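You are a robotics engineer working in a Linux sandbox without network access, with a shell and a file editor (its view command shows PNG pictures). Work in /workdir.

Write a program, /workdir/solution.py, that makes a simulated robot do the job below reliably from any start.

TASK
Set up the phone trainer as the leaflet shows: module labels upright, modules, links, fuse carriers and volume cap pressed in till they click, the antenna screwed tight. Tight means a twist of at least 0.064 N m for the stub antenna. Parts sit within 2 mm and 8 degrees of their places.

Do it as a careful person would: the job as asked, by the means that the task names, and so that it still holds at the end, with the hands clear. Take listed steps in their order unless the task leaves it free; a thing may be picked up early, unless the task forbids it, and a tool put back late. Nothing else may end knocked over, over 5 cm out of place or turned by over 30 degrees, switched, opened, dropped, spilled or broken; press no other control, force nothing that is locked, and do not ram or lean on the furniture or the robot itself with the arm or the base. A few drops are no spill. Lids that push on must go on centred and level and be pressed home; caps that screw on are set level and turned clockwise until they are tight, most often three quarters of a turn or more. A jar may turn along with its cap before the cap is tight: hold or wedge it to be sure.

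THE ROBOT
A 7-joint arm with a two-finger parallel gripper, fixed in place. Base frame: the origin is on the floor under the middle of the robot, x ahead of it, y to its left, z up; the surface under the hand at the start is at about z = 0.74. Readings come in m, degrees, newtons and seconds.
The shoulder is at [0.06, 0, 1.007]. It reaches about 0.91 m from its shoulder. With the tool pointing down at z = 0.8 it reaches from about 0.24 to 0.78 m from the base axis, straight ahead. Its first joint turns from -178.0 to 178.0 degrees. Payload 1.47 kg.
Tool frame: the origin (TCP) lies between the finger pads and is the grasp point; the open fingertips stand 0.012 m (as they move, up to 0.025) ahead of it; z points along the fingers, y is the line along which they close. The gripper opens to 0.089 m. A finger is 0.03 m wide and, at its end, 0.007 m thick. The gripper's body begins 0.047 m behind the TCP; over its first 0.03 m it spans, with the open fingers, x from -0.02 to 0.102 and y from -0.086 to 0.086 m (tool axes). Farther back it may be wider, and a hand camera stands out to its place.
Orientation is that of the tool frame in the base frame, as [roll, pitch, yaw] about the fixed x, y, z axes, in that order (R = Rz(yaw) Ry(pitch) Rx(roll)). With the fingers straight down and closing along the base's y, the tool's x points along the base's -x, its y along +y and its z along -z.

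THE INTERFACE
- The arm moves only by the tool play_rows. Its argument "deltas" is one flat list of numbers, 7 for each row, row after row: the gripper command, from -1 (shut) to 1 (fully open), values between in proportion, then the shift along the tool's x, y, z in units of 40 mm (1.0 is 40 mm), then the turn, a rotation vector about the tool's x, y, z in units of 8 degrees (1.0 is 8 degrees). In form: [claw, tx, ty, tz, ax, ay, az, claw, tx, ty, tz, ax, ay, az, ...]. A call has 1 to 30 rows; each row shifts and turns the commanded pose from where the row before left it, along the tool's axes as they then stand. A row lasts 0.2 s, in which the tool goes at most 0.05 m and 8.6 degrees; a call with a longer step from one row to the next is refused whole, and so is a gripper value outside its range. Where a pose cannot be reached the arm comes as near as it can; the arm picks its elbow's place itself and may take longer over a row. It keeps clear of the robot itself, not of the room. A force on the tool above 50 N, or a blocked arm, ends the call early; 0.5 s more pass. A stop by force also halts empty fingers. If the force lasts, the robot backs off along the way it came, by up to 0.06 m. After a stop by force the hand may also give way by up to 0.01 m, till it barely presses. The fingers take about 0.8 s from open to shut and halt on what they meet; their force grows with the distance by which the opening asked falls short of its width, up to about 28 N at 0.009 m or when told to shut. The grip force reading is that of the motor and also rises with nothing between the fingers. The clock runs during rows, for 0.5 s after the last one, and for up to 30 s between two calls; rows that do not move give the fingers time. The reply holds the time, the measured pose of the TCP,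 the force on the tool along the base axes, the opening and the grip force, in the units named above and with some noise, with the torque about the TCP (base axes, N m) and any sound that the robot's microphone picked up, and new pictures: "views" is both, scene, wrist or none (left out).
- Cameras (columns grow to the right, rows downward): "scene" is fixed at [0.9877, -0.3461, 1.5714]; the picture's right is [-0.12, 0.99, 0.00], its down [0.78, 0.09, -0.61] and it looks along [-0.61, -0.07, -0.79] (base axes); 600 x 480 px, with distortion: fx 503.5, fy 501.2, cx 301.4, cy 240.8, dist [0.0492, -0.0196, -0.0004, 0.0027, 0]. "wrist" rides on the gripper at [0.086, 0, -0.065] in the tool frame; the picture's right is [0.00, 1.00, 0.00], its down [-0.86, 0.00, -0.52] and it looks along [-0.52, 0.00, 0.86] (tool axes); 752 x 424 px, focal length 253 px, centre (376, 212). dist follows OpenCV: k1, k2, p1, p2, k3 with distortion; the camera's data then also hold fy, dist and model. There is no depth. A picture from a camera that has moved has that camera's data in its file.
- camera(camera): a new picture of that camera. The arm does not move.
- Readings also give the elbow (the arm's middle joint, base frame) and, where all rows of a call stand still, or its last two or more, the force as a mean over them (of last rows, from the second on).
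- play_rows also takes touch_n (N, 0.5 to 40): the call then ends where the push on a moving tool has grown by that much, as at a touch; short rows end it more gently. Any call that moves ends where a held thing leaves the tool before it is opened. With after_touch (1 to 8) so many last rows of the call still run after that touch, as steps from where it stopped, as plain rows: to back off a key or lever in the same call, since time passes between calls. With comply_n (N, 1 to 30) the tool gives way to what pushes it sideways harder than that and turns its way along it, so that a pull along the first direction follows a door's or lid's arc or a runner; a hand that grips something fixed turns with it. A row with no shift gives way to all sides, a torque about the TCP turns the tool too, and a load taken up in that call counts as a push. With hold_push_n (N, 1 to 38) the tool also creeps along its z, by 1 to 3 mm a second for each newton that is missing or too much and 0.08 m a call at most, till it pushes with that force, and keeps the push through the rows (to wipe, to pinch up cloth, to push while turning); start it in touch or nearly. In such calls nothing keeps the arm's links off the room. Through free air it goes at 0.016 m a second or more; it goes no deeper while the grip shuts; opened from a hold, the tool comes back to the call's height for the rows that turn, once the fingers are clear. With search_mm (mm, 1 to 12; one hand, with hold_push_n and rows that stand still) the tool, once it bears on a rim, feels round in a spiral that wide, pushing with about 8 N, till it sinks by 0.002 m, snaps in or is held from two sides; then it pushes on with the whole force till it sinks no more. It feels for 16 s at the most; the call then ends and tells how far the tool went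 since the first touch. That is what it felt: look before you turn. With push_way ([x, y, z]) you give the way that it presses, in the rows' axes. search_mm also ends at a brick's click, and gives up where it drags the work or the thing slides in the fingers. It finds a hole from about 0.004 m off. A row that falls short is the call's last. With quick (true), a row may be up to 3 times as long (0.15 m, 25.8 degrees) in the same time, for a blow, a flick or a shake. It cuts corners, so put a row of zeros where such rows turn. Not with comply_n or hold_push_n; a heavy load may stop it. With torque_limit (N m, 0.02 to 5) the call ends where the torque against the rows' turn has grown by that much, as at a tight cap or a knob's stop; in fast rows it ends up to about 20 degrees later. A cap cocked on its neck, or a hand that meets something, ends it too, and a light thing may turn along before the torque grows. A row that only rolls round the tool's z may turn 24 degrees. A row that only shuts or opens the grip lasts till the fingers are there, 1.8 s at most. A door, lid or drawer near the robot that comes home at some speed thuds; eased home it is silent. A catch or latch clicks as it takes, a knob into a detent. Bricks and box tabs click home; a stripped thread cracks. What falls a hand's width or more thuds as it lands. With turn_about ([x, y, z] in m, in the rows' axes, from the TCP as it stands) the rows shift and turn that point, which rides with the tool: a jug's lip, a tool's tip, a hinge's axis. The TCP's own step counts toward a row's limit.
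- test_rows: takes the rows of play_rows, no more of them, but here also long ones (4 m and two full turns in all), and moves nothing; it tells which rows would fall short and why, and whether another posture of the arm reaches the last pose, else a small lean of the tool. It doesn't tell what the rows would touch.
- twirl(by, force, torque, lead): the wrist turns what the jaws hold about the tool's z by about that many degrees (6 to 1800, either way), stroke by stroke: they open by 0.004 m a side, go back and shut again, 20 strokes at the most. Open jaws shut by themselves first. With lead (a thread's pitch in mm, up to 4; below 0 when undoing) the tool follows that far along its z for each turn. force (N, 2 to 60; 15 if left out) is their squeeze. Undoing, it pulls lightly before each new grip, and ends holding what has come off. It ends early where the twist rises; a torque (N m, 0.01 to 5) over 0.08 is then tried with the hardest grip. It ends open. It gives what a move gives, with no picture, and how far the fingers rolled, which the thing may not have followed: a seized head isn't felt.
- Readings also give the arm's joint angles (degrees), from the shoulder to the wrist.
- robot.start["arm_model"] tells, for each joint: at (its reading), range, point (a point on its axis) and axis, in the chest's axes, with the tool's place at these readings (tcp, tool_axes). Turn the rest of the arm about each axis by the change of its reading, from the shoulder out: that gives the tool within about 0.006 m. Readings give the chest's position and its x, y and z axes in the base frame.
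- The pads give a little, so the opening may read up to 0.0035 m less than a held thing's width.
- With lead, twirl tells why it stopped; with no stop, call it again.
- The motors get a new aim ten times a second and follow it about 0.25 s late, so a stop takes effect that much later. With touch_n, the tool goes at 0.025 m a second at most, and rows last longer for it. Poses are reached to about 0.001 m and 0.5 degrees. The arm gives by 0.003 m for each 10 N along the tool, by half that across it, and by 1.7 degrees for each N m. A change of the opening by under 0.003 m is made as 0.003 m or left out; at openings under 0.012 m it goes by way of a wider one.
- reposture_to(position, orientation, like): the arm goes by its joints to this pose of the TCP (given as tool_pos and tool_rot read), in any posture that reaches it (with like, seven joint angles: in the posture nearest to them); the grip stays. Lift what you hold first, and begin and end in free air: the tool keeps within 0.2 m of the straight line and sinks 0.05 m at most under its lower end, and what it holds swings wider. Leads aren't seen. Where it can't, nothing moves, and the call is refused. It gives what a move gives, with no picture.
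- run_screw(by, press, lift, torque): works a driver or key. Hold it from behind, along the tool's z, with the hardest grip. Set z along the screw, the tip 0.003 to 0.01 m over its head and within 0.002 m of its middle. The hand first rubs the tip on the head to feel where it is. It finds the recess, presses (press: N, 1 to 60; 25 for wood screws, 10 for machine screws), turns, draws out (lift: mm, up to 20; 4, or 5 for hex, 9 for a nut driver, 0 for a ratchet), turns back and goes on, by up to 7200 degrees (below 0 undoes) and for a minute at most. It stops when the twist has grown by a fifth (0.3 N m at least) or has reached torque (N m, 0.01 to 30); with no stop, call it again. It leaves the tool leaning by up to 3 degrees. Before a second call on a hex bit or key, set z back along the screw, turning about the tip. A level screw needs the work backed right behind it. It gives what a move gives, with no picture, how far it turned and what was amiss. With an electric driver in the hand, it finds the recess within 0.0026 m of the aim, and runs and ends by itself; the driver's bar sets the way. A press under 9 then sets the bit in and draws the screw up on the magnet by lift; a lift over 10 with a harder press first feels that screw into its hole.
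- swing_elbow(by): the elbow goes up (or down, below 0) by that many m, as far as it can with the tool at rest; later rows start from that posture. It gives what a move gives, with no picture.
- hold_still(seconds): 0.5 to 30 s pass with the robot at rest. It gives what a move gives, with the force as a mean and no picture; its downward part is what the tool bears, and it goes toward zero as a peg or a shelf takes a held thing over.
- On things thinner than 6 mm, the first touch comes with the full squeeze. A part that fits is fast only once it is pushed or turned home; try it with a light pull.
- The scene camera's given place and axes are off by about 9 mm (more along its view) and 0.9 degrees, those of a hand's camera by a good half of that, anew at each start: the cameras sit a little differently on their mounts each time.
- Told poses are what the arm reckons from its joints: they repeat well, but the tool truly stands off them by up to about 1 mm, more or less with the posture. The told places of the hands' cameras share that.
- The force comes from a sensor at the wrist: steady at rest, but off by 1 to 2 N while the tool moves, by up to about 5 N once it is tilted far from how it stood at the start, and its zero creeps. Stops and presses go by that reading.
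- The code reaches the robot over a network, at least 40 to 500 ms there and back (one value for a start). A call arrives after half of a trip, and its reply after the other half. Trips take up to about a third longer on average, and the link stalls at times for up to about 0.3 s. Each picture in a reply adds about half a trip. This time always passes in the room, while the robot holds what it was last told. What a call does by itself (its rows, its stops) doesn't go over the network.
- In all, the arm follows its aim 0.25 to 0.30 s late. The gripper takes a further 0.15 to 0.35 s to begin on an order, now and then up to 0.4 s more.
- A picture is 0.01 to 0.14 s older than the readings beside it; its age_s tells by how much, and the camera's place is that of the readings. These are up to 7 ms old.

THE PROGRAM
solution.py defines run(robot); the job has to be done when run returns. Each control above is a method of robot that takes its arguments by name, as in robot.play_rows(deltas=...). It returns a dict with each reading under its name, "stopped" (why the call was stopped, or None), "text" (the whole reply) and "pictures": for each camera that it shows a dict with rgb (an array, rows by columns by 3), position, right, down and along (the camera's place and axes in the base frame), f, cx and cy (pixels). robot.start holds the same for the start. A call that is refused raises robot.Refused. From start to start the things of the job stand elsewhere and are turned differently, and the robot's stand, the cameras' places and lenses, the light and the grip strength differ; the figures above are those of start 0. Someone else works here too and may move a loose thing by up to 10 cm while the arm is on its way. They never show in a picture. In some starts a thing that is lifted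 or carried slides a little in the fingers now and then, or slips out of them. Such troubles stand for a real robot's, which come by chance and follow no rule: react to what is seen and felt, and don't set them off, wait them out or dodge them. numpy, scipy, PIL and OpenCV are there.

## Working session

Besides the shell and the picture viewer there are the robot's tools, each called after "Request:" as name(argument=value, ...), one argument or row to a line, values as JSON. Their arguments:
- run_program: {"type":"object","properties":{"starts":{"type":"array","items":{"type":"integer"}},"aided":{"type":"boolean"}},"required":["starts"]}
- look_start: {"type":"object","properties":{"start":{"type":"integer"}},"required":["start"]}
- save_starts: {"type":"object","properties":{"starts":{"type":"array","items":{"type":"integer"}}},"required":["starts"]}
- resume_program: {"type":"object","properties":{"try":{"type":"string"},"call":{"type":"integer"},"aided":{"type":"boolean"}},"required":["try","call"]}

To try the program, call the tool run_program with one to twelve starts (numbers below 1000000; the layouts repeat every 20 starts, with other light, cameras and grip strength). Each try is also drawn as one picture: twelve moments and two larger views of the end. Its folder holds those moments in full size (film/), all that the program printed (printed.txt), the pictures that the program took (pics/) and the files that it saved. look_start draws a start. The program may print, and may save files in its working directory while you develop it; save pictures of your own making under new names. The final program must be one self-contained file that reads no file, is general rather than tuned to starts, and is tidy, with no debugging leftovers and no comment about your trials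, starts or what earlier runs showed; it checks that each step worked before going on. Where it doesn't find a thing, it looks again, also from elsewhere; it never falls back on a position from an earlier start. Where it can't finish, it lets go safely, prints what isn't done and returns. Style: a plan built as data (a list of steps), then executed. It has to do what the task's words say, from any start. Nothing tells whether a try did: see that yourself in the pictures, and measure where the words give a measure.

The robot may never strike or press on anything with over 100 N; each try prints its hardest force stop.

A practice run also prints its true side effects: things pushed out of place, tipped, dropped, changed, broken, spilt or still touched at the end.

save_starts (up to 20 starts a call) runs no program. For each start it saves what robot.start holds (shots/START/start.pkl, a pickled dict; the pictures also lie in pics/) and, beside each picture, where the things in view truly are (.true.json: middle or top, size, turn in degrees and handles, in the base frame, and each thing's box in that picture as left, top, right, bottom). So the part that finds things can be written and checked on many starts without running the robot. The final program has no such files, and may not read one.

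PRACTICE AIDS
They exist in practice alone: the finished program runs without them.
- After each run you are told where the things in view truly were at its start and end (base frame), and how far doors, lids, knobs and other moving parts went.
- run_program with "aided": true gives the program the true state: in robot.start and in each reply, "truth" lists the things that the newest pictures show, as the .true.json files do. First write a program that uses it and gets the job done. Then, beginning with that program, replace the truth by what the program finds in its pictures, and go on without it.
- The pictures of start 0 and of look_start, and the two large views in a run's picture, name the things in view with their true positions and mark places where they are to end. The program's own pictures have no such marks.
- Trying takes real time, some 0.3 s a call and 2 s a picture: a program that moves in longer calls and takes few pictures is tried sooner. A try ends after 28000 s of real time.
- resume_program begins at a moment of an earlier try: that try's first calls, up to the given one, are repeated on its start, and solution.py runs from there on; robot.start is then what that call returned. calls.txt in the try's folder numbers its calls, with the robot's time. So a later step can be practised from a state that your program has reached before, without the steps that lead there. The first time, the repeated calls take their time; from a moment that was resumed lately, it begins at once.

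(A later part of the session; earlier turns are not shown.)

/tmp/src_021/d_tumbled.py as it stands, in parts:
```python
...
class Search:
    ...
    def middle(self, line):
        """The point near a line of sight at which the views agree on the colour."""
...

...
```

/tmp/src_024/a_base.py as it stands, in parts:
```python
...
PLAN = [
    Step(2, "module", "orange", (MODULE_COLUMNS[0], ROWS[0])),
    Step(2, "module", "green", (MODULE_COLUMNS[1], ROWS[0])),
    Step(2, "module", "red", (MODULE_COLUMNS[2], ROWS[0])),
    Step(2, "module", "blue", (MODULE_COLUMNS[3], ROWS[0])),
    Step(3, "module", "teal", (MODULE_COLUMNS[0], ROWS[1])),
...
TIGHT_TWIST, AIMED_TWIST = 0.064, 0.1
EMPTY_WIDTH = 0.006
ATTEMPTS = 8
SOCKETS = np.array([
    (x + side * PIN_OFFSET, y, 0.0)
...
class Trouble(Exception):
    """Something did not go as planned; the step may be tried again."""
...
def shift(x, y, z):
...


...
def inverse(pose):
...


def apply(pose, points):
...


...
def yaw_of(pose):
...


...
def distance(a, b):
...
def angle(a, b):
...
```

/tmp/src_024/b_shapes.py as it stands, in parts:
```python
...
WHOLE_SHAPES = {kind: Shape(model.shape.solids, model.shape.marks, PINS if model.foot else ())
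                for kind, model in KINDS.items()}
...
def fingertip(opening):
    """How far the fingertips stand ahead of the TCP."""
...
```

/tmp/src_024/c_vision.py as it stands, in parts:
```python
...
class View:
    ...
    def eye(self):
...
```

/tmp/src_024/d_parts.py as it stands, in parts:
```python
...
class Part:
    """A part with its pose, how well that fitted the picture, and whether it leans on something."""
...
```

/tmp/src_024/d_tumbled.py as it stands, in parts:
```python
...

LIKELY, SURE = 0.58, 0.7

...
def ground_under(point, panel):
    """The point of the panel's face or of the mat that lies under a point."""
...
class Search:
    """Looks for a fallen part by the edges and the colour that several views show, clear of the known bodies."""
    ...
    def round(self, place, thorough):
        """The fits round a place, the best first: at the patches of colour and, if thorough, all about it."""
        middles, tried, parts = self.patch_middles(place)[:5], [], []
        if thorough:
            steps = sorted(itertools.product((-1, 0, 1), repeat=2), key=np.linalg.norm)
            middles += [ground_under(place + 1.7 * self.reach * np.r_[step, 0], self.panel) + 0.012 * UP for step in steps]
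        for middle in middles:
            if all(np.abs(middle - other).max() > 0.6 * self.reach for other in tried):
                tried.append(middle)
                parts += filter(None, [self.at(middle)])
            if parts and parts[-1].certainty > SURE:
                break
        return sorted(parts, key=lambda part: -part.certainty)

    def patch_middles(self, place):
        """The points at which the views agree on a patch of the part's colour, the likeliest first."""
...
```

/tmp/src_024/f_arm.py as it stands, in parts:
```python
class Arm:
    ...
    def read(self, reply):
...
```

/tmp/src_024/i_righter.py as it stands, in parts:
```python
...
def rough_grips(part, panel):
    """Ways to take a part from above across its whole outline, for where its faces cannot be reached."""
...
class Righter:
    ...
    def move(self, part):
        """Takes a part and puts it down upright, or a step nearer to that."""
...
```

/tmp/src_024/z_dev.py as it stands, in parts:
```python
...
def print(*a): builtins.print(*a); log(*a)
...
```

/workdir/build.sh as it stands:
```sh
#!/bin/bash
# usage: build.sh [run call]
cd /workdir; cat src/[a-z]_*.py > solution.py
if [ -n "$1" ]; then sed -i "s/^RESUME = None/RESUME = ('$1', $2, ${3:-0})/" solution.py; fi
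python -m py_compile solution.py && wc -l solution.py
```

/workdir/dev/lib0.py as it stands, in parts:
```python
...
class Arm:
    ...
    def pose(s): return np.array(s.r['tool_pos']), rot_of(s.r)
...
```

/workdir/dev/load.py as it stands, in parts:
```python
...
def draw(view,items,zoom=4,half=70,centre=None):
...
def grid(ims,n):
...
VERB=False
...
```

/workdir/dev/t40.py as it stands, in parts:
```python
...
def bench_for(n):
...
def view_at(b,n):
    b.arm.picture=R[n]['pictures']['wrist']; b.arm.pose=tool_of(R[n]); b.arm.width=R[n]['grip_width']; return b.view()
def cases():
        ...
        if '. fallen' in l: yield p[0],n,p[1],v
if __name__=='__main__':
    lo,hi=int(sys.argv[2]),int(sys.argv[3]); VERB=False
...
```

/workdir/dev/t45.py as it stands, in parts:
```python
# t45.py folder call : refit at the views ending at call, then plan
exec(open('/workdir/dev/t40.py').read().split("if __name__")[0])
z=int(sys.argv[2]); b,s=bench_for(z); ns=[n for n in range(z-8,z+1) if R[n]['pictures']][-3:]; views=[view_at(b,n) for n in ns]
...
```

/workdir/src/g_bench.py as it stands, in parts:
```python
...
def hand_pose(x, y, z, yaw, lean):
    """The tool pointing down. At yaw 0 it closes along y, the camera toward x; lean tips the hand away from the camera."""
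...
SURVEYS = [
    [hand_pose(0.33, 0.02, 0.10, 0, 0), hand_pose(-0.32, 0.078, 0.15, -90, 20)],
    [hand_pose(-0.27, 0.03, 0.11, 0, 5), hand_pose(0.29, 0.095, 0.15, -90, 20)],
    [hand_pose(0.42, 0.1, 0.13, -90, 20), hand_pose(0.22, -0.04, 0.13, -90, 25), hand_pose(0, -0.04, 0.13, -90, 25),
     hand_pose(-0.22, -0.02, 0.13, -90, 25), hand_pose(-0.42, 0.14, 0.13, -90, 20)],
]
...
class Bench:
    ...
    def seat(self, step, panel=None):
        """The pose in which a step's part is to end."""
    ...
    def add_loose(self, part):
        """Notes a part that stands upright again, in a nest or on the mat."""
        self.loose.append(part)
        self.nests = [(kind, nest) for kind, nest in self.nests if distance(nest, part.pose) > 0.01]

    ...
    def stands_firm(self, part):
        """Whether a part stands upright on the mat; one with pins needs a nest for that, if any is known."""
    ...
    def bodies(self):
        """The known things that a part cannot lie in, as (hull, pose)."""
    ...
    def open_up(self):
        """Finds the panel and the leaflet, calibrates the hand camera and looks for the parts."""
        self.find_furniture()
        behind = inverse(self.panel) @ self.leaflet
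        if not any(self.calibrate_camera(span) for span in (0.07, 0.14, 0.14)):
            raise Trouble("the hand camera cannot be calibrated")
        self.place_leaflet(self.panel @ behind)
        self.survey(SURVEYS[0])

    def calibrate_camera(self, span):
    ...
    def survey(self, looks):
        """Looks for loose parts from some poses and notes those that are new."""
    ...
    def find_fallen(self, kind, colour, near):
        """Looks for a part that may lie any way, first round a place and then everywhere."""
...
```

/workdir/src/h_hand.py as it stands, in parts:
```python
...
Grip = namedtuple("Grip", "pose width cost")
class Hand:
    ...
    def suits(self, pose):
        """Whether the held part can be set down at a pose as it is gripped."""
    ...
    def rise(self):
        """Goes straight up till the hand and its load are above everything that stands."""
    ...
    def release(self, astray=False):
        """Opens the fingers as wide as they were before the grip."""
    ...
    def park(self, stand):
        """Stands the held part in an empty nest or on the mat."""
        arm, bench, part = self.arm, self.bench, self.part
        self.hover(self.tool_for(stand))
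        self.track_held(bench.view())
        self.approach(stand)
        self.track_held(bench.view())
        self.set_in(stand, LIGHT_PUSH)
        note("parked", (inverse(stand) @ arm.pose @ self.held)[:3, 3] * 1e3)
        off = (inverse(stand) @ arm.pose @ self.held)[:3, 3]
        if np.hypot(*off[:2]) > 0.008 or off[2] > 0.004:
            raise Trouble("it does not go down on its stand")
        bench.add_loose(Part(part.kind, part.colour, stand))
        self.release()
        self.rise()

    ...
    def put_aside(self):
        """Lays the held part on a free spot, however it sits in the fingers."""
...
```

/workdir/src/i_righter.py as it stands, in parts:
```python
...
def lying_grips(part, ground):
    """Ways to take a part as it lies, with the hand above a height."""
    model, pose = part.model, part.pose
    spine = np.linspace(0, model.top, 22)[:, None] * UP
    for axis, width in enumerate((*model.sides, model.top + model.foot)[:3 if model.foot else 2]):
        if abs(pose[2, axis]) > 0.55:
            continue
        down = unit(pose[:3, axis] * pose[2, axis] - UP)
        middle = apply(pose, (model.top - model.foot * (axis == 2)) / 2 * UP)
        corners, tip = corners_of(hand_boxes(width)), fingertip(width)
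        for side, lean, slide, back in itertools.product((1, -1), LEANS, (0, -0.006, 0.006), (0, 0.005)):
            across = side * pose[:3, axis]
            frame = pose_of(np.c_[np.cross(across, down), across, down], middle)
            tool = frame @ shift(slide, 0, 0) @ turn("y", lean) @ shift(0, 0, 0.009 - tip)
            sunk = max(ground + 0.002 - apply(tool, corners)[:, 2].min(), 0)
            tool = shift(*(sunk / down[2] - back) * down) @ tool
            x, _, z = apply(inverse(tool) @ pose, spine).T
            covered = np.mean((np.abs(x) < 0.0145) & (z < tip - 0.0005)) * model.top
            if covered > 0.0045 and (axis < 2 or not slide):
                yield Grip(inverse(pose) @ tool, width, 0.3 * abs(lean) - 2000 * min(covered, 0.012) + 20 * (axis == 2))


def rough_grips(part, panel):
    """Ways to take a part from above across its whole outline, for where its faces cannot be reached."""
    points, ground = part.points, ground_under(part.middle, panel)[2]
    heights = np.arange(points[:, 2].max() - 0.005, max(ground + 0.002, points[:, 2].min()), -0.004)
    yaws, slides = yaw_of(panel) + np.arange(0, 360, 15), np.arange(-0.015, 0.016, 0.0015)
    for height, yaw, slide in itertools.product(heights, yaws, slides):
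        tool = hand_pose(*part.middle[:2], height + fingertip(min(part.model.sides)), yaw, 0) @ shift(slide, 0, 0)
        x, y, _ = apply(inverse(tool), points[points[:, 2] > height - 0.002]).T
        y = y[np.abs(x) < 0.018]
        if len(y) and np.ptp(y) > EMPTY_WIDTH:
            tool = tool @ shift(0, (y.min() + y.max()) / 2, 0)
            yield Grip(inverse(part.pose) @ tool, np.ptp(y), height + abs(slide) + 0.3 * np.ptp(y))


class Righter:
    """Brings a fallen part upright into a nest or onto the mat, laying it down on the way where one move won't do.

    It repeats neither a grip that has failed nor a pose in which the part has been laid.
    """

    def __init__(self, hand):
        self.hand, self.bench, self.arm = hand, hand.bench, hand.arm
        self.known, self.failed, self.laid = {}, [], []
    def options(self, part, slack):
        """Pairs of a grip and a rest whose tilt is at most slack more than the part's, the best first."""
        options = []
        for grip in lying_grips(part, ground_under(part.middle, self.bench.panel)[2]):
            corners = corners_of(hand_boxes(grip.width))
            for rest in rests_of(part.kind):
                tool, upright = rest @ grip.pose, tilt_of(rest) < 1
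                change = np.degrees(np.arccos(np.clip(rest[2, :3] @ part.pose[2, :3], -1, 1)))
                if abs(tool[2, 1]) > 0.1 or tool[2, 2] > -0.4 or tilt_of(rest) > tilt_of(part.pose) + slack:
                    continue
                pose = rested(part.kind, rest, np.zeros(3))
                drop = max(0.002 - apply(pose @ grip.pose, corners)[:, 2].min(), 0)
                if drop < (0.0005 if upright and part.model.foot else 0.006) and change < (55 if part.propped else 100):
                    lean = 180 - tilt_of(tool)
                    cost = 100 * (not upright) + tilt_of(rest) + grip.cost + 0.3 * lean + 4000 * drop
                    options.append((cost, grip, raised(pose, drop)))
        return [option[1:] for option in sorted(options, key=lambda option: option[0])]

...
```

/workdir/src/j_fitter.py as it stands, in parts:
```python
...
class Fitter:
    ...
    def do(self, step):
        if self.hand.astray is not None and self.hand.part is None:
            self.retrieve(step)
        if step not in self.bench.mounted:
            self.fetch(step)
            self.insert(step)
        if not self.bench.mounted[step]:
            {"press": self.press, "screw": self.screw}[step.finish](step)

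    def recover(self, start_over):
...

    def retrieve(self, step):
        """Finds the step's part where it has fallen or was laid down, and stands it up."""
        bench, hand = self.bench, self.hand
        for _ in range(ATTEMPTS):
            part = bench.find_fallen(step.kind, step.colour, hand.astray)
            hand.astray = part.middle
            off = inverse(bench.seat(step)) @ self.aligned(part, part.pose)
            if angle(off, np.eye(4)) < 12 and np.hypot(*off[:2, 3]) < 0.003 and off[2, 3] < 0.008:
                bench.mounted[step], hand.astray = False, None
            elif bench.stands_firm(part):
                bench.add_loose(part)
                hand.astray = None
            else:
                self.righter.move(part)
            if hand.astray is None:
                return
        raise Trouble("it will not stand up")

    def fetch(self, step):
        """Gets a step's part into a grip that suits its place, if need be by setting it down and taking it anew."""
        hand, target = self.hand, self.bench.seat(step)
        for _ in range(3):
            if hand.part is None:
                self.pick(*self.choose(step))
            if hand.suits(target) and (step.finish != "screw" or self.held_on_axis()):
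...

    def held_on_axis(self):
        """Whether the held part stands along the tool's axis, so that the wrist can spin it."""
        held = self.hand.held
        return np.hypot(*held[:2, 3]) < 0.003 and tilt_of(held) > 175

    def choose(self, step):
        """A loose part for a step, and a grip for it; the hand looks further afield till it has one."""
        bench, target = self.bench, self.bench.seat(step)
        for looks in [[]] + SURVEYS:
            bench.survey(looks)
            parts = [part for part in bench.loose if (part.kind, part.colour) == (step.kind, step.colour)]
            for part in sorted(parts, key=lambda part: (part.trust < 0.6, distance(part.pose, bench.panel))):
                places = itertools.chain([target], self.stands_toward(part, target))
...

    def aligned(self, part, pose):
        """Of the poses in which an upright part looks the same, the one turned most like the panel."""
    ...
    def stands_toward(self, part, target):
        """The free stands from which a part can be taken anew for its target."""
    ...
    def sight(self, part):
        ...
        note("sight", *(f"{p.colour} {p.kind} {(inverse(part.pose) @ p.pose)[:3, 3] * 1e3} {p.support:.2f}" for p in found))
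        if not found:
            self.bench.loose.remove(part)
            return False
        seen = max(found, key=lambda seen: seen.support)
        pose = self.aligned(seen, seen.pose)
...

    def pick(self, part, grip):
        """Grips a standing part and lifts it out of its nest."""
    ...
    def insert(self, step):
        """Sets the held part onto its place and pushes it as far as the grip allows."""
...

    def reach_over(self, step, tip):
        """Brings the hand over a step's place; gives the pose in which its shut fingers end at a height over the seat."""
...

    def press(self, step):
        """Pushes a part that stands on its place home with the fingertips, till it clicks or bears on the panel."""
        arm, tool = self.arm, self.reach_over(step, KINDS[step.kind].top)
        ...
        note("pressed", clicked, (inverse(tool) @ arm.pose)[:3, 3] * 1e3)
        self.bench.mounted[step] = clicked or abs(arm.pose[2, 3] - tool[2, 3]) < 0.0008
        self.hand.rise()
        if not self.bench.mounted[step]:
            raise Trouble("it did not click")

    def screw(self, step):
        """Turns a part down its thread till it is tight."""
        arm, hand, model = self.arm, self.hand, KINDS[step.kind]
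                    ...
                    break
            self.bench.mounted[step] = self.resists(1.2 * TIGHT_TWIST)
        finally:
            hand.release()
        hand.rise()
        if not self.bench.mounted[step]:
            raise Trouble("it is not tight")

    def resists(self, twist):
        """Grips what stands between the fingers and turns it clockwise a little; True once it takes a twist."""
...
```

```bash
cd /workdir && python dev/rec.py runs/024_start8 10 45 | cut -c1-105 | tail -24
```

```text
703  . righting 88.90 lean 0.25 1.09 to 89.99 0.02
712  . laid [ 0.2 -0.22 -11.02]
721  . found 0.80 True [410.15 58.47 -12.05] [-0.03 1. -0.02]
721  . righting 91.08 lean 1.84 1.08 to 89.99 0.02
730  . laid [ -0.01 -0.37 -11.33]
745  . found 0.74 True [420.41 70.04 -12.39] [-0.01 1. 0.02]
745  . righting 88.74 lean 0.40 1.25 to 89.99 0.02
754  . laid [ -0.45 -0.24 -10.8 ]
769  . found 0.73 True [417.48 77.18 -12.83] [0.04 1. 0.04]
769  . righting 87.58 lean 2.12 2.41 to 89.99 0.02
778  . laid [-0.3 -0.58 -1.21]
793  . found 0.64 False [401.75 60.6 -23.79] [ 0. -1. -0.]
793  . righting 90.06 lean 60.00 30.06 to 8.53e-07 0.02
811  . parked [10.64 -6.65 6.73]
811 The black link: it does not go down on its stand.
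819  . laid [ -0.49 -1.73 -16.39]
821 The black link: there is no stand from which to take it anew.
832  . found 0.85 False [410.91 86.06 -23.32] [ 0. -1. -0.]
832  . righting 90.03 lean 60.00 30.03 to 8.53e-07 0.02
845  . parked [-0.02 -0.06 -2.62]
851  . sight
851 The black link: it does not stand as it was seen.
857  . sight black link [-0. 0.06 0.02] 0.94 black link [-0.08 0.05 -0.08] 0.95
869  . home link False [-0.33 -0.24 0.88 3.31 2.21 -0.83]
```

```bash
cd /workdir && python dev/rec.py runs/024_start8 9,10 14 | cut -c1-105 | grep -v home | head -22; python dev/v4.py 024_start8:600:410:60 024_start8:700:410:60 024_start8:721:410:60 024_start8:793:410:60 024_start8:844:300:60 024_start8:851:300:60 024_start8:1052:275:30 024_start8:1076:410:60
```

```text
 . ===== 561 (4, 'link', 'black', (0.0, 0.062), 'press')
563  . sight black link [ 0.36 -0.08 -0.04] 0.93 black link [ 0.23 -0.07 -0.12] 0.92
569  . DROP 0 [281.66 50.71 99.66]
569 The black link: dropped on purpose.
581  . found 0.84 True [281.73 67.3 -18.86] [ 0. 0.95 -0.32]
581  . righting 108.54 lean 30.00 11.45 to 89.99 0.02
592  . laid [0.29 0.25 1.56]
607  . found 0.86 False [216.51 115.6 -18.08] [-0. -0. 1.]
607  . righting 0.11 lean 0.11 0.01 to 0.0 0.01
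622  . parked [-0.81 1.15 0.13]
626  . sight black link [-1.5 0.54 0.06] 0.90 black link [-1.53 0.54 -0.02] 0.90
 . ===== 656 (4, 'link', 'black', (0.084, 0.062), 'press')
660  . sight black link [0.51 0.31 0.01] 0.95 black link [ 0.43 0.32 -0.1 ] 0.95
667  . DROP 2 [85.59 63.18 99.96]
667 The black link: dropped on purpose.
679  . found 0.73 False [83.28 73.89 5.98] [ 0. -1. -0.]
679  . righting 90.00 lean 0.00 0.00 to 89.99 0.03
688  . laid [ -0.23 0.17 -11.36]
703  . found 0.73 True [402.47 62.79 -12.73] [-0. 1. 0.02]
703  . righting 88.90 lean 0.25 1.09 to 89.99 0.02
712  . laid [ 0.2 -0.22 -11.02]
721  . found 0.80 True [410.15 58.47 -12.05] [-0.03 1. -0.02]
601 [363. 229.]; 701 [389. 228.]; 721 [364. 228.]; 793 [365. 228.]; 844 [427. 258.]; 851 [364. 188.]; 1052 [417. 234.]; 1076 [363. 228.]; 
```

View /workdir/dev/a.png

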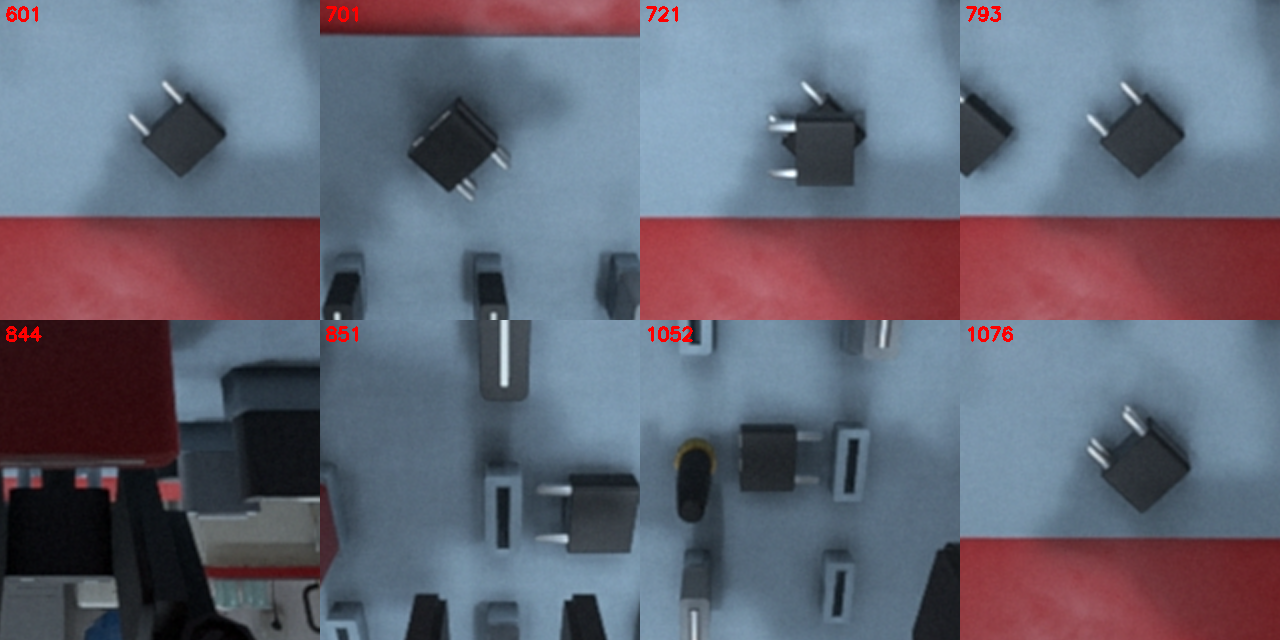

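```bash
cd /workdir && awk '/^#/{n=substr($1,2)+0} /fallen|found/{if(n>592&&n<608)print n,$0}' runs/024_start8/notes.txt | sed -E 's/ +/ /g; s/(\.[0-9][0-9])[0-9]+/\1/g'; grep survey runs/024_start8/notes.txt | sed -n 2p | tr ';' '\n' | grep "black link" | tr '\n' ';'; cat > dev/t47.py <<'E'
exec(open('/workdir/dev/t40.py').read().split("if __name__")[0])
z=int(sys.argv[2]); b,s=bench_for(z); ns=[n for n in range(z-12,z+1) if R[n]['pictures']][-3:]; views=[view_at(b,n) for n in ns]; print(ns)
place=apply(b.panel,np.array([float(x) for x in sys.argv[3:6]])/1e3); S=Search(views,s.kind,s.colour,b.panel,b.bodies()); VERB=True
print([(apply(inverse(b.panel),m)*1e3).round() for m in S.patch_middles(place)[:6]])
P=S.round(place,True); p=P[0]
cv2.imwrite('dev/a.png',grid([draw(v,[(WHOLE_SHAPES[s.kind],p.pose)],4,45) for v in views],3))
E
python dev/t47.py 024_start8 601 410 70 -23 | sed -E 's/(\.[0-9][0-9])[0-9]+/\1/g' | head -8
```

```text
601 . fallen 0.66 0.66 [407.96 68.23 -22. ]
601 . fallen 0.80 0.82 [213.76 118.17 -13. ]
607 . fallen 0.86 0.86 [215.77 115.68 -7.49]
607 . found 0.86 False [216.51 115.6 -18.08] [-0. -0. 1.]
 black link [336.46  53.3 ] 0.94; black link [276.08 -71.05] 0.93; black link [336.4  115.59] 0.90; black link [215.66  -8.67] 0.90; black link [276.15  53.29] 0.88;[597, 599, 601]
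[array([408.,  68., -22.]), array([409.,  69., -22.]), array([408.,  69., -22.]), array([214., 118., -13.]), array([335.,   1., -22.]), array([217., 117., -13.])]
   . fallen 0.66 0.66 [407.96  68.23 -22.  ]
   . fallen 0.80 0.82 [213.76 118.17 -13.  ]
```

```bash
cd /workdir && python - <<'E'
def sub(f,a,b):
    s=open(f).read(); assert s.count(a)==1,(f,a,s.count(a)); open(f,'w').write(s.replace(a,b))
# the search prefers what lies near the place
sub('src/d_tumbled.py','''        middles, tried, parts = self.patch_middles(place)[:5], [], []
''','''        def merit(part):
            return part.certainty - max(np.linalg.norm((part.middle - place)[:2]) - 0.05, 0)

        middles, tried, parts = self.patch_middles(place)[:8], [], []
''')
sub('src/d_tumbled.py','''            if parts and parts[-1].certainty > SURE:
                break
        return sorted(parts, key=lambda part: -part.certainty)
''','''            if parts and merit(parts[-1]) > SURE:
                break
        return sorted(parts, key=merit, reverse=True)
''')
sub('src/d_tumbled.py','LIKELY, SURE = 0.58, 0.7','LIKELY, SURE = 0.58, 0.64')
sub('src/d_tumbled.py','''np.linalg.norm((part.middle - place)[:2]) - 0.05, 0)''','''1.5 * np.linalg.norm((part.middle - place)[:2]) - 0.08, 0)''')
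sub('src/g_bench.py','''        self.survey(SURVEYS[0])
''','''        for looks in SURVEYS[:2]:
            if len(self.loose) < len(PLAN):
                self.survey(looks)
''')
sub('src/g_bench.py','''        self.loose.append(part)
        self.nests = [''','''        part.seen_close = True
        self.loose.append(part)
        self.nests = [''')
# parking
sub('src/h_hand.py','''        """Stands the held part in an empty nest or on the mat."""''','''        """Stands the held part in an empty nest or on the mat; if it stays short of that, it has to be looked for."""''')
sub('src/h_hand.py','''        off = (inverse(stand) @ arm.pose @ self.held)[:3, 3]
        if np.hypot(*off[:2]) > 0.008 or off[2] > 0.004:
            raise Trouble("it does not go down on its stand")
        bench.add_loose(Part(part.kind, part.colour, stand))
        self.release()
''','''        down = distance(arm.pose @ self.held, stand) < 0.003
        if down:
            bench.add_loose(Part(part.kind, part.colour, stand))
        self.release(astray=not down)
''')
sub('src/j_fitter.py','''        if self.hand.astray is not None and self.hand.part is None:
            self.retrieve(step)
        if step not in self.bench.mounted:
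            self.fetch(step)
            self.insert(step)
        if not self.bench.mounted[step]:
            {"press": self.press, "screw": self.screw}[step.finish](step)
''','''        """Does whatever the step's part needs next, till it is fast on its place."""
        bench, hand = self.bench, self.hand
        for _ in range(MOVES):
            if bench.mounted.get(step):
                return
            if step in bench.mounted:
                {"press": self.press, "screw": self.screw}[step.finish](step)
            elif hand.part is None and hand.astray is not None:
                self.retrieve(step)
            elif hand.part is None:
                self.pick(*self.choose(step))
            elif hand.suits(bench.seat(step)) and (step.finish != "screw" or self.held_on_axis()):
                self.insert(step)
            else:
                self.set_down(step)
        raise Trouble("it does not get to its place")
''')
s=open('src/j_fitter.py').read()
a=s.index('    def retrieve'); b=s.index('    def held_on_axis')
s=s[:a]+'''    def retrieve(self, step):
        """Finds the step's part where it has fallen or was laid down and, unless it stands well, moves it."""
        bench, hand = self.bench, self.hand
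        part = bench.find_fallen(step.kind, step.colour, hand.astray)
        off = inverse(bench.seat(step)) @ self.aligned(part, part.pose)
        hand.astray = None
        if angle(off, np.eye(4)) < 12 and np.hypot(*off[:2, 3]) < 0.003 and off[2, 3] < 0.008:
            bench.mounted[step] = False
        elif bench.stands_firm(part):
            bench.add_loose(part)
        else:
            hand.astray = part.middle
            self.righter.move(part)

    def set_down(self, step):
        """Puts the held part where it can be taken anew, in a grip that suits its place."""
        hand = self.hand
        stand = next(filter(hand.suits, self.stands_toward(hand.part, self.bench.seat(step))), None)
        if stand is None:
            hand.put_aside()
        else:
            hand.park(stand)

'''+s[b:]
open('src/j_fitter.py','w').write(s)
sub('src/a_base.py','ATTEMPTS = 8\n','ATTEMPTS, MOVES = 8, 14\n')
sub('src/j_fitter.py','''        if not found:
            self.bench.loose.remove(part)
''','''        if not found:
            self.bench.loose.remove(part)
            self.hand.astray = part.middle if part.seen_close else None
''')
sub('src/j_fitter.py','''key=lambda part: (part.trust < 0.6, distance(part.pose, bench.panel))''','''key=lambda part: (part.trust < 0.6, not part.seen_close, distance(part.pose, bench.panel))''')
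# grips
sub('src/i_righter.py','0.3 * abs(lean) - 2000','0.02 * lean ** 2 - 2000')
sub('src/i_righter.py','grip.cost + 0.3 * lean + 4000','grip.cost + 0.02 * lean ** 2 + 4000')
s=open('src/i_righter.py').read()
a=s.index('def rough_grips'); b=s.index('class Righter')
s=s[:a]+'''def rough_grips(part, panel):
    """Ways to take a part from above across its whole outline, for where its faces cannot be reached."""
    model, shape = part.model, WHOLE_SHAPES[part.kind]
    points = apply(part.pose, np.vstack([np.vstack(np.linspace(*rims, 12)) for rims in (*shape.solids, *shape.pins)]))
    lowest = max(ground_under(part.middle, panel)[2] + 0.002, points[:, 2].min())
    highest = max(points[:, 2].max() - 0.005 if model.repeat else part.middle[2] - 0.003, lowest)
    yaws, slides = yaw_of(panel) + np.arange(0, 360, 15), np.arange(-0.015, 0.016, 0.0015)
    for height, yaw, slide in itertools.product(np.linspace(lowest, highest, 5), yaws, slides):
        tool = hand_pose(*part.middle[:2], height + fingertip(min(model.sides)), yaw, 0) @ shift(slide, 0, 0)
        x, y, _ = apply(inverse(tool), points[points[:, 2] > height - 0.002]).T
        outer, pinched = y[np.abs(x) < 0.018], y[np.abs(x) < 0.012]
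        if len(pinched) and np.ptp(pinched) > max(0.75 * np.ptp(outer), EMPTY_WIDTH):
            tool = tool @ shift(0, (outer.min() + outer.max()) / 2, 0)
            yield Grip(inverse(part.pose) @ tool, np.ptp(outer), height + abs(slide) + 0.2 * np.ptp(outer))


'''+s[b:]
open('src/i_righter.py','w').write(s)
E
python dev/t45.py 024_start15 824 335 -24 -22 | cut -c1-140 | grep -v "^$" | head -3;  python dev/t45.py 022_start7 434 185 49 -16 | cut -c1-140 | grep -v "^$" | head -3; python dev/t47.py 024_start8 601 410 70 -23 | sed -E 's/(\.[0-9][0-9])[0-9]+/\1/g' | head -8
```

```text
0.8328378716999219 False [336.68 -22.68 -23.19] [[-0.08, -0.05, 1.0], [-0.0, 1.0, 0.05], [-1.0, -0.0, -0.08]]
plan None 0.09917521476745605
rough [336.5  -31.68  -2.1 ] 90.0 0.05140780934245426 2.1355109214782715
0.7528498451219987 False [189.15  58.36 -15.85] [[0.0, 0.91, 0.41], [-0.0, -0.41, 0.91], [1.0, -0.0, -0.0]]
plan None 0.1857895851135254
rough [184.65  54.24  -2.11] -180.0 0.03231856121820553 0.665306568145752
[597, 599, 601]
[array([408.,  68., -22.]), array([409.,  69., -22.]), array([408.,  69., -22.]), array([214., 118., -13.]), array([335.,   1., -22.]), array([217., 117., -13.])]
   . fallen 0.66 0.66 [407.96  68.23 -22.  ]
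```

```bash
cd /workdir && python - <<'E'
def sub(f,a,b):
    s=open(f).read(); assert s.count(a)==1,(f,a,s.count(a)); open(f,'w').write(s.replace(a,b))
sub('src/j_fitter.py','''                {"press": self.press, "screw": self.screw}[step.finish](step)
''','''                self.fasten(step)
''')
sub('src/j_fitter.py','''    def reach_over(self, step, tip):''','''    def fasten(self, step):
        """Makes a part fast that stands on its place; if that fails, it has to be looked at anew."""
        bench = self.bench
        bench.mounted[step] = {"press": self.press, "screw": self.screw}[step.finish](step)
        self.hand.rise()
        if not bench.mounted[step]:
            del bench.mounted[step]
            self.hand.astray = bench.seat(step)[:3, 3]
            raise Trouble("it is not fast")

    def reach_over(self, step, tip):''')
sub('src/j_fitter.py','''        """Pushes a part that stands on its place home with the fingertips, till it clicks or bears on the panel."""''','''        """Pushes a part home with the fingertips. True if it clicks or already bears on the panel."""''')
sub('src/j_fitter.py','''        self.bench.mounted[step] = clicked or abs(arm.pose[2, 3] - tool[2, 3]) < 0.0008
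        self.hand.rise()
        if not self.bench.mounted[step]:
            raise Trouble("it did not click")
''','''        return clicked or abs(arm.pose[2, 3] - tool[2, 3]) < 0.0008
''')
sub('src/j_fitter.py','''        """Turns a part down its thread till it is tight."""''','''        """Turns a part down its thread. True if it is tight."""''')
sub('src/j_fitter.py','''            self.bench.mounted[step] = self.resists(1.2 * TIGHT_TWIST)
        finally:
            hand.release()
        hand.rise()
        if not self.bench.mounted[step]:
            raise Trouble("it is not tight")
''','''            return self.resists(1.2 * TIGHT_TWIST)
        finally:
            hand.release()
''')
E
grep -h "pressed" runs/024_*/notes.txt runs/016_*/notes.txt | awk '{print $3}' | sort | uniq -c; grep -h "home " runs/024_*/notes.txt | awk '{print $3,$4,$5}' | sed -E 's/\[.*//' | sort | uniq -c; ./build.sh
```

```text
     51 True
     38 [
      1 [-0.08
      1 [-0.1
      1 [-0.15
      2 [-0.2
      2 [-0.26
      3 [-0.27
      1 [-0.3
      1 [-0.31
      1 [-0.32
      3 [-0.35
      1 [-0.39
      2 [-0.44
      1 [-0.45
      1 [-0.46
      1 [-0.5
      1 [-0.52
      1 [-0.53
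      2 [-0.58
      1 [-0.6
      1 [-0.62
      3 [-0.64
      1 [-0.67
      1 [-0.71
      1 [-0.72
      1 [-0.74
      1 [-0.75
      1 [-0.76
      1 [-0.77
      1 [-0.8
      1 [-0.82
      1 [-0.89
      1 [-0.96
      1 [-0.99
      1 [-1.12
      1 [-1.15
      1 [-1.16
      1 [-1.17
      1 [-1.22
      1 [-1.24
      1 [-1.25
      1 [-1.27
      2 [-1.32
      1 [-1.34
      1 [-1.37
      1 [-1.38
      2 [-1.4
      1 [-1.42
      1 [-1.47
      1 [-1.48
      1 [-1.5
      1 [-1.56
      1 [-1.58
      1 [-1.59
      1 [-1.61
      1 [-1.62
      2 [-1.63
      1 [-1.66
      1 [-1.69
      1 [-1.79
      1 [-1.86
      1 [-1.87
      1 [-1.91
      1 [-1.98
      1 [-2.02
      1 [-2.06
      3 [-2.1
      1 [-2.22
      1 [-2.84
      1 [0.1
      5 fuse carrier False
      1 fuse carrier True
     20 link False 
      8 link True 
     23 module False 
      9 module True 
      2 volume cap False
      1 volume cap True
1959 solution.py
```

Request:
run_program(
  starts=[1,5,9,11],
)

```text
start 1: the program ran to its end; ended at 2758 s after 1124 calls; force stops 0; side effects: none; picture: runs/025_start1/film.png
truly, at the start (base frame, m): phone trainer panel middle [0.414, -0.484, 0.764], turned 45.0 degrees; orange charger module middle [0.214, -0.67, 0.762], turned 45.0 degrees; green battery module middle [0.067, -0.704, 0.762], turned 45.0 degrees; red power module middle [0.226, -0.771, 0.762], turned 45.0 degrees; blue processor module middle [0.158, -0.613, 0.762], turned 45.0 degrees; teal display module middle [0.169, -0.715, 0.762], turned 45.0 degrees; yellow audio module middle [0.271, -0.726, 0.762], turned 45.0 degrees; purple memory module middle [0.112, -0.658, 0.762], turned 45.0 degrees; white radio module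 middle [0.124, -0.76, 0.762], turned 45.0 degrees; black bridging link middle [0.486, -0.25, 0.761], turned 45.0 degrees; black bridging link middle [0.571, -0.165, 0.761], turned 45.0 degrees; black bridging link middle [0.572, -0.251, 0.761], turned 45.0 degrees; black bridging link middle [0.614, -0.209, 0.761], turned 45.0 degrees; black bridging link middle [0.573, -0.337, 0.761], turned 45.0 degrees; black bridging link middle [0.66, -0.339, 0.761], turned 45.0 degrees; red bridging link middle [0.528, -0.207, 0.761], turned 45.0 degrees
truly, at the end (base frame, m): phone trainer panel middle [0.414, -0.484, 0.764], turned 45.0 degrees; orange charger module middle [0.281, -0.53, 0.78], turned 45.0 degrees; green battery module middle [0.34, -0.47, 0.781], turned 45.0 degrees; red power module middle [0.4, -0.411, 0.781], turned 45.0 degrees; blue processor module middle [0.459, -0.351, 0.78], turned 45.0 degrees; teal display module middle [0.325, -0.573, 0.78], turned 45.0 degrees; yellow audio module middle [0.384, -0.514, 0.78], turned 45.0 degrees; purple memory module middle [0.443, -0.455, 0.781], turned 45.0 degrees; white radio module middle [0.503, -0.395, 0.781], turned 45.0 degrees; black bridging link middle [0.37, -0.441, 0.78], turned 44.0 degrees; black bridging link middle [0.462, -0.401, 0.78], turned 40.0 degrees; black bridging link middle [0.429, -0.381, 0.78], turned -135.0 degrees; black bridging link middle [0.414, -0.484, 0.78], turned -135.0 degrees; black bridging link middle [0.311, -0.5, 0.78], turned 45.0 degrees; black bridging link middle [0.354, -0.544, 0.78], turned 45.0 degrees; red bridging link middle [0.528, -0.207, 0.761], turned 45.0 degrees
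The green module: dropped on purpose.
The blue module: dropped on purpose.
The yellow module: dropped on purpose.
The purple module: dropped on purpose.
The purple module: the fingers closed on nothing.
The purple module: it does not go in.
The purple module: it has slipped out of the fingers.
The white module: dropped on purpose.
The black link: dropped on purpose.
The black link: dropped on purpose.
The black link: dropped on purpose.
The black link: dropped on purpose.
The black link: it lies where the hand cannot take it.
The black link: it lies where the hand cannot take it.
The black link: it lies where the hand cannot take it.
The black link: it lies where the hand cannot take it.
The black link: it lies where the hand cannot take it.
The black link: it lies where the hand cannot take it.
The black link: it lies where the hand cannot take it.
FAILED Step(number=4, kind='link', colour='black', place=(0.084, 0.0), finish='press')
Not done: the black link of step 4.
Not done: the red link of step 5.
Not done: the red link of step 5.
Not done: the grey fuse carrier of step 6.
Not done: the grey fuse carrier of step 6.
Not done: the black volume cap of step 7.
Not done: the black antenna of step 7.

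start 5: the program ran to its end; ended at 1194 s after 604 calls; force stops 1, the hardest at 50 N; side effects: none; picture: runs/025_start5/film.png
truly, at the start (base frame, m): phone trainer panel middle [0.414, -0.484, 0.764], turned 45.0 degrees; orange charger module middle [0.214, -0.67, 0.762], turned 45.0 degrees; green battery module middle [0.067, -0.704, 0.762], turned 45.0 degrees; red power module middle [0.226, -0.771, 0.762], turned 45.0 degrees; blue processor module middle [0.158, -0.613, 0.762], turned 45.0 degrees; teal display module middle [0.169, -0.715, 0.762], turned 45.0 degrees; yellow audio module middle [0.271, -0.726, 0.762], turned 45.0 degrees; purple memory module middle [0.112, -0.658, 0.762], turned 45.0 degrees; white radio module middle [0.124, -0.76, 0.762], turned 45.0 degrees; black bridging link middle [0.486, -0.25, 0.761], turned 45.0 degrees; black bridging link middle [0.571, -0.165, 0.761], turned 45.0 degrees; black bridging link middle [0.572, -0.251, 0.761], turned 45.0 degrees; black bridging link middle [0.614, -0.209, 0.761], turned 45.0 degrees; black bridging link middle [0.573, -0.337, 0.761], turned 45.0 degrees; black bridging link middle [0.66, -0.339, 0.761], turned 45.0 degrees; red bridging link middle [0.528, -0.207, 0.761], turned 45.0 degrees
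truly, at the end (base frame, m): phone trainer panel middle [0.414, -0.484, 0.764], turned 45.0 degrees; orange charger module middle [0.281, -0.529, 0.781], turned 45.0 degrees; green battery module middle [0.34, -0.47, 0.781], turned 45.0 degrees; red power module middle [0.399, -0.411, 0.781], turned 45.0 degrees; blue processor module middle [0.459, -0.351, 0.781], turned 45.0 degrees; teal display module middle [0.325, -0.573, 0.78], turned 45.0 degrees; yellow audio module middle [0.384, -0.514, 0.781], turned 45.0 degrees; purple memory module middle [0.444, -0.454, 0.781], turned 45.0 degrees; white radio module middle [0.503, -0.395, 0.78], turned 45.0 degrees; black bridging link middle [0.37, -0.44, 0.78], turned 45.0 degrees; black bridging link middle [0.571, -0.165, 0.761], turned 45.0 degrees; black bridging link middle [0.429, -0.381, 0.78], turned 45.0 degrees; black bridging link middle [0.614, -0.209, 0.761], turned 45.0 degrees; black bridging link middle [0.31, -0.5, 0.78], turned 45.0 degrees; black bridging link middle [0.332, -0.517, 0.78], turned 44.0 degrees; red bridging link middle [0.528, -0.207, 0.761], turned 45.0 degrees
The white module: dropped on purpose.
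The black link: dropped on purpose.
The black link: the fingers met something on the way down.
The black link: dropped on purpose.
The black link: it lies where the hand cannot take it.
The black link: it lies where the hand cannot take it.
The black link: it lies where the hand cannot take it.
The black link: it lies where the hand cannot take it.
The black link: it lies where the hand cannot take it.
The black link: it lies where the hand cannot take it.
The black link: it lies where the hand cannot take it.
FAILED Step(number=4, kind='link', colour='black', place=(-0.084, 0.0), finish='press')
Not done: the black link of step 4.
Not done: the black link of step 4.
Not done: the black link of step 4.
Not done: the red link of step 5.
Not done: the red link of step 5.
Not done: the grey fuse carrier of step 6.
Not done: the grey fuse carrier of step 6.
Not done: the black volume cap of step 7.
Not done: the black antenna of step 7.

start 9: the program ran to its end; ended at 1187 s after 579 calls; force stops 1, the hardest at 50 N; side effects: none; picture: runs/025_start9/film.png
truly, at the start (base frame, m): phone trainer panel middle [0.414, -0.484, 0.764], turned 45.0 degrees; orange charger module middle [0.214, -0.67, 0.762], turned 45.0 degrees; green battery module middle [0.067, -0.704, 0.762], turned 45.0 degrees; red power module middle [0.226, -0.771, 0.762], turned 45.0 degrees; blue processor module middle [0.158, -0.613, 0.762], turned 45.0 degrees; teal display module middle [0.169, -0.715, 0.762], turned 45.0 degrees; yellow audio module middle [0.271, -0.726, 0.762], turned 45.0 degrees; purple memory module middle [0.112, -0.658, 0.762], turned 45.0 degrees; white radio module middle [0.124, -0.76, 0.762], turned 45.0 degrees; black bridging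 link middle [0.486, -0.25, 0.761], turned 45.0 degrees; black bridging link middle [0.571, -0.165, 0.761], turned 45.0 degrees; black bridging link middle [0.572, -0.251, 0.761], turned 45.0 degrees; black bridging link middle [0.614, -0.209, 0.761], turned 45.0 degrees; black bridging link middle [0.573, -0.337, 0.761], turned 45.0 degrees; black bridging link middle [0.66, -0.339, 0.761], turned 45.0 degrees; red bridging link middle [0.528, -0.207, 0.761], turned 45.0 degrees
truly, at the end (base frame, m): phone trainer panel middle [0.414, -0.484, 0.764], turned 45.0 degrees; orange charger module middle [0.281, -0.53, 0.78], turned 45.0 degrees; green battery module middle [0.34, -0.47, 0.781], turned 45.0 degrees; red power module middle [0.4, -0.411, 0.781], turned 45.0 degrees; blue processor module middle [0.459, -0.351, 0.781], turned 45.0 degrees; teal display module middle [0.325, -0.573, 0.781], turned 45.0 degrees; yellow audio module middle [0.384, -0.514, 0.78], turned 45.0 degrees; purple memory module middle [0.444, -0.455, 0.781], turned 45.0 degrees; white radio module middle [0.503, -0.395, 0.781], turned 45.0 degrees; black bridging link middle [0.37, -0.441, 0.78], turned 45.0 degrees; black bridging link middle [0.571, -0.165, 0.761], turned 45.0 degrees; black bridging link middle [0.515, -0.329, 0.75], turned 46.0 degrees; black bridging link middle [0.614, -0.209, 0.761], turned 45.0 degrees; black bridging link middle [0.311, -0.5, 0.78], turned -137.0 degrees; black bridging link middle [0.66, -0.339, 0.761], turned 45.0 degrees; red bridging link middle [0.528, -0.207, 0.761], turned 45.0 degrees
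The red module: dropped on purpose.
The purple module: dropped on purpose.
The black link: dropped on purpose.
The black link: dropped on purpose.
The black link: it lies where the hand cannot take it.
The black link: it lies where the hand cannot take it.
The black link: it lies where the hand cannot take it.
The black link: it lies where the hand cannot take it.
The black link: it lies where the hand cannot take it.
The black link: it lies where the hand cannot take it.
The black link: it lies where the hand cannot take it.
FAILED Step(number=4, kind='link', colour='black', place=(0.084, 0.062), finish='press')
Not done: the black link of step 4.
Not done: the black link of step 4.
Not done: the black link of step 4.
Not done: the black link of step 4.
Not done: the red link of step 5.
Not done: the red link of step 5.
Not done: the grey fuse carrier of step 6.
Not done: the grey fuse carrier of step 6.
Not done: the black volume cap of step 7.
Not done: the black antenna of step 7.

start 11: the program ran to its end; ended at 3126 s after 1460 calls; force stops 0; side effects: none; picture: runs/025_start11/film.png
truly, at the start (base frame, m): phone trainer panel middle [0.414, -0.484, 0.764], turned 45.0 degrees; orange charger module middle [0.214, -0.67, 0.762], turned 45.0 degrees; green battery module middle [0.067, -0.704, 0.762], turned 45.0 degrees; red power module middle [0.226, -0.771, 0.762], turned 45.0 degrees; blue processor module middle [0.158, -0.613, 0.762], turned 45.0 degrees; teal display module middle [0.169, -0.715, 0.762], turned 45.0 degrees; yellow audio module middle [0.271, -0.726, 0.762], turned 45.0 degrees; purple memory module middle [0.112, -0.658, 0.762], turned 45.0 degrees; white radio module middle [0.124, -0.76, 0.762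], turned 45.0 degrees; black bridging link middle [0.486, -0.25, 0.761], turned 45.0 degrees; black bridging link middle [0.571, -0.165, 0.761], turned 45.0 degrees; black bridging link middle [0.572, -0.251, 0.761], turned 45.0 degrees; black bridging link middle [0.614, -0.209, 0.761], turned 45.0 degrees; black bridging link middle [0.573, -0.337, 0.761], turned 45.0 degrees; black bridging link middle [0.66, -0.339, 0.761], turned 45.0 degrees; red bridging link middle [0.528, -0.207, 0.761], turned 45.0 degrees
truly, at the end (base frame, m): phone trainer panel middle [0.414, -0.484, 0.764], turned 45.0 degrees; orange charger module middle [0.281, -0.529, 0.78], turned 45.0 degrees; green battery module middle [0.34, -0.47, 0.781], turned 45.0 degrees; red power module middle [0.4, -0.411, 0.781], turned 45.0 degrees; blue processor module middle [0.459, -0.351, 0.781], turned 45.0 degrees; teal display module middle [0.325, -0.573, 0.781], turned 45.0 degrees; yellow audio module middle [0.384, -0.514, 0.781], turned 45.0 degrees; purple memory module middle [0.444, -0.454, 0.781], turned 45.0 degrees; white radio module middle [0.503, -0.395, 0.78], turned 45.0 degrees; black bridging link middle [0.37, -0.44, 0.78], turned 45.0 degrees; black bridging link middle [0.473, -0.425, 0.78], turned 45.0 degrees; black bridging link middle [0.429, -0.381, 0.78], turned -135.0 degrees; black bridging link middle [0.414, -0.484, 0.78], turned 45.0 degrees; black bridging link middle [0.311, -0.5, 0.78], turned 44.0 degrees; black bridging link middle [0.354, -0.544, 0.78], turned 45.0 degrees; red bridging link middle [0.511, -0.477, 0.78], turned 45.0 degrees
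The orange module: dropped on purpose.
The red module: dropped on purpose.
The red module: it has slipped out of the fingers.
The blue module: dropped on purpose.
The purple module: dropped on purpose.
The purple module: it does not go in.
The white module: dropped on purpose.
The black link: dropped on purpose.
The black link: dropped on purpose.
The black link: dropped on purpose.
The black link: dropped on purpose.
The black link: dropped on purpose.
The black link: the fingers met something on the way down.
The black link: the fingers met something on the way down.
The black link: the fingers met something on the way down.
The black link: it is not fast.
The grey fuse carrier: dropped on purpose.
The grey fuse carrier: it has slipped out of the fingers.
The black volume cap: dropped on purpose.
The black antenna: dropped on purpose.
```

```bash
cd /workdir; for r in 1 11; do awk '/^#/{n=substr($1,2)+0} /righting|inserted|searched|parked|The |gripped|held |pressed|home|sight|found/{L[++k]=n" "$0} /not go in|not fast|slipped/{for(i=k-5;i<=k;i++)if(i>p)print L[i]; p=k; print ""}' runs/025_start$r/notes.txt | sed -E 's/ +/ /g; s/(\.[0-9][0-9])[0-9]+/\1/g' | cut -c1-112 | head -48; done
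```

```text
499 . held [-0.48 -0.14 0.72] 0.95 or [-1.08 -0.16 0.66 0.07 26.73 1.27] 0.95 0.03
500 . held [-0.46 -0.27 0.88] 0.94 or [-1.01 -0.31 0.81 0.46 24.41 0.65] 0.94 0.03
501 . inserted [-0.51 -0.37 8.92 1.28 0.45 -1.19]
506 #506 play t1231 [-260.8 11. 13.9] F [-0.2 -1.7 8.8] w 0.03 J [-64 47 -3 87 -62 46 115] search_mm the tool we
506 . searched [ -0.24 0.42 8.82 -19.59 0.39 0.69]
506 The purple module: it does not go in.

522 . found 0.82 False [409.09 63.24 -12.05] [ 1. 0. -0.]
522 . righting 90.18 lean 0.05 0.18 to 89.99 0.03
526 . gripped [-0.03 0.2 0.05 2.17 0.02 -0.97] [408.89 63.19 -12.07] [-11.75 -0.01 14.97]
529 #529 repo t1302 [409.4 62.9 73.2] F [-1.1 -0.1 0.5] w 0.0 J [-15 36 1 87 -1 58 -85] stopped: the held thing 
529 The purple module: it has slipped out of the fingers.

158 The red module: dropped on purpose.
176 . found 0.87 False [-83.27 23.61 10.19] [-0. -0.54 0.84]
176 . righting 32.82 lean 32.82 0.05 to 0.0 0.03
180 . gripped [ 0.48 -0.46 -0.28 3.4 13.88 -12.66] [-82.8 23.07 10.21] [-1.06 -0.22 36.33]
184 #184 repo t413 [-273.9 9.8 98.6] F [-0. 0.3 0.1] w 0.0 J [-76 52 -2 56 2 72 56] stopped: the held thing left
184 The red module: it has slipped out of the fingers.

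447 . held [0.13 0.08 0.42] 0.68 or [ 1.62 -0.18 -0.07 3.81 40.53 0.73] 0.96 0.03
448 . held [-0.07 -0.01 0.14] 0.96 or [ 0.49 0.05 0.14 2.25 2.73 -0.14] 0.96 0.03
449 . inserted [-0.84 0.03 12. 0.04 2.25 0.7 ]
454 #454 play t1000 [-317.7 10.3 13.7] F [-1.5 0.5 7.7] w 0.03 J [-66 52 -7 80 -61 44 -66] search_mm the tool we
454 . searched [ -0.78 -1.26 12.06 22.99 -12.73 -36.33]
454 The purple module: it does not go in.

1067 . held [-0.02 -0.18 0.39] 0.55 or [ -0.09 -0.19 0.19 -0.59 -155.68 -1.03] 0.68 0.01
1068 . inserted [ 0.75 -0.21 9.39 3.89 -6.89 -6.61]
1073 . searched [ 4.84 4.73 7.5 -8.28 0.18 -8.31]
1073 . home link False [ 4.84 4.73 7.5 -8.28 0.18 -8.31]
1081 . pressed False [ 0.34 -1.1 5.74]
1082 The black link: it is not fast.

1277 . found 0.65 False [399.55 69.07 -23.55] [ 0. 1. -0.]
1277 . righting 90.01 lean 38.00 52.01 to 0.0 0.02
1282 . gripped [-0.11 -0.07 0.61 7.68 -5.53 0.38] [400.16 68.98 -23.62] [ 1.11 -0.3 31.77]
1289 . held [-0.16 -0.63 0.46] 0.74 or [ -0.35 -4.68 -0.66 -170.66 -0.37 -1.74] 0.89 0.02
1290 #1290 play t2720 [276.1 -45.3 24.4] F [2.7 1.1 2.5] w 0.0 J [ -46 38 20 105 -128 25 130] touch_n wrist stop
1290 The grey fuse carrier: it has slipped out of the fingers.
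```

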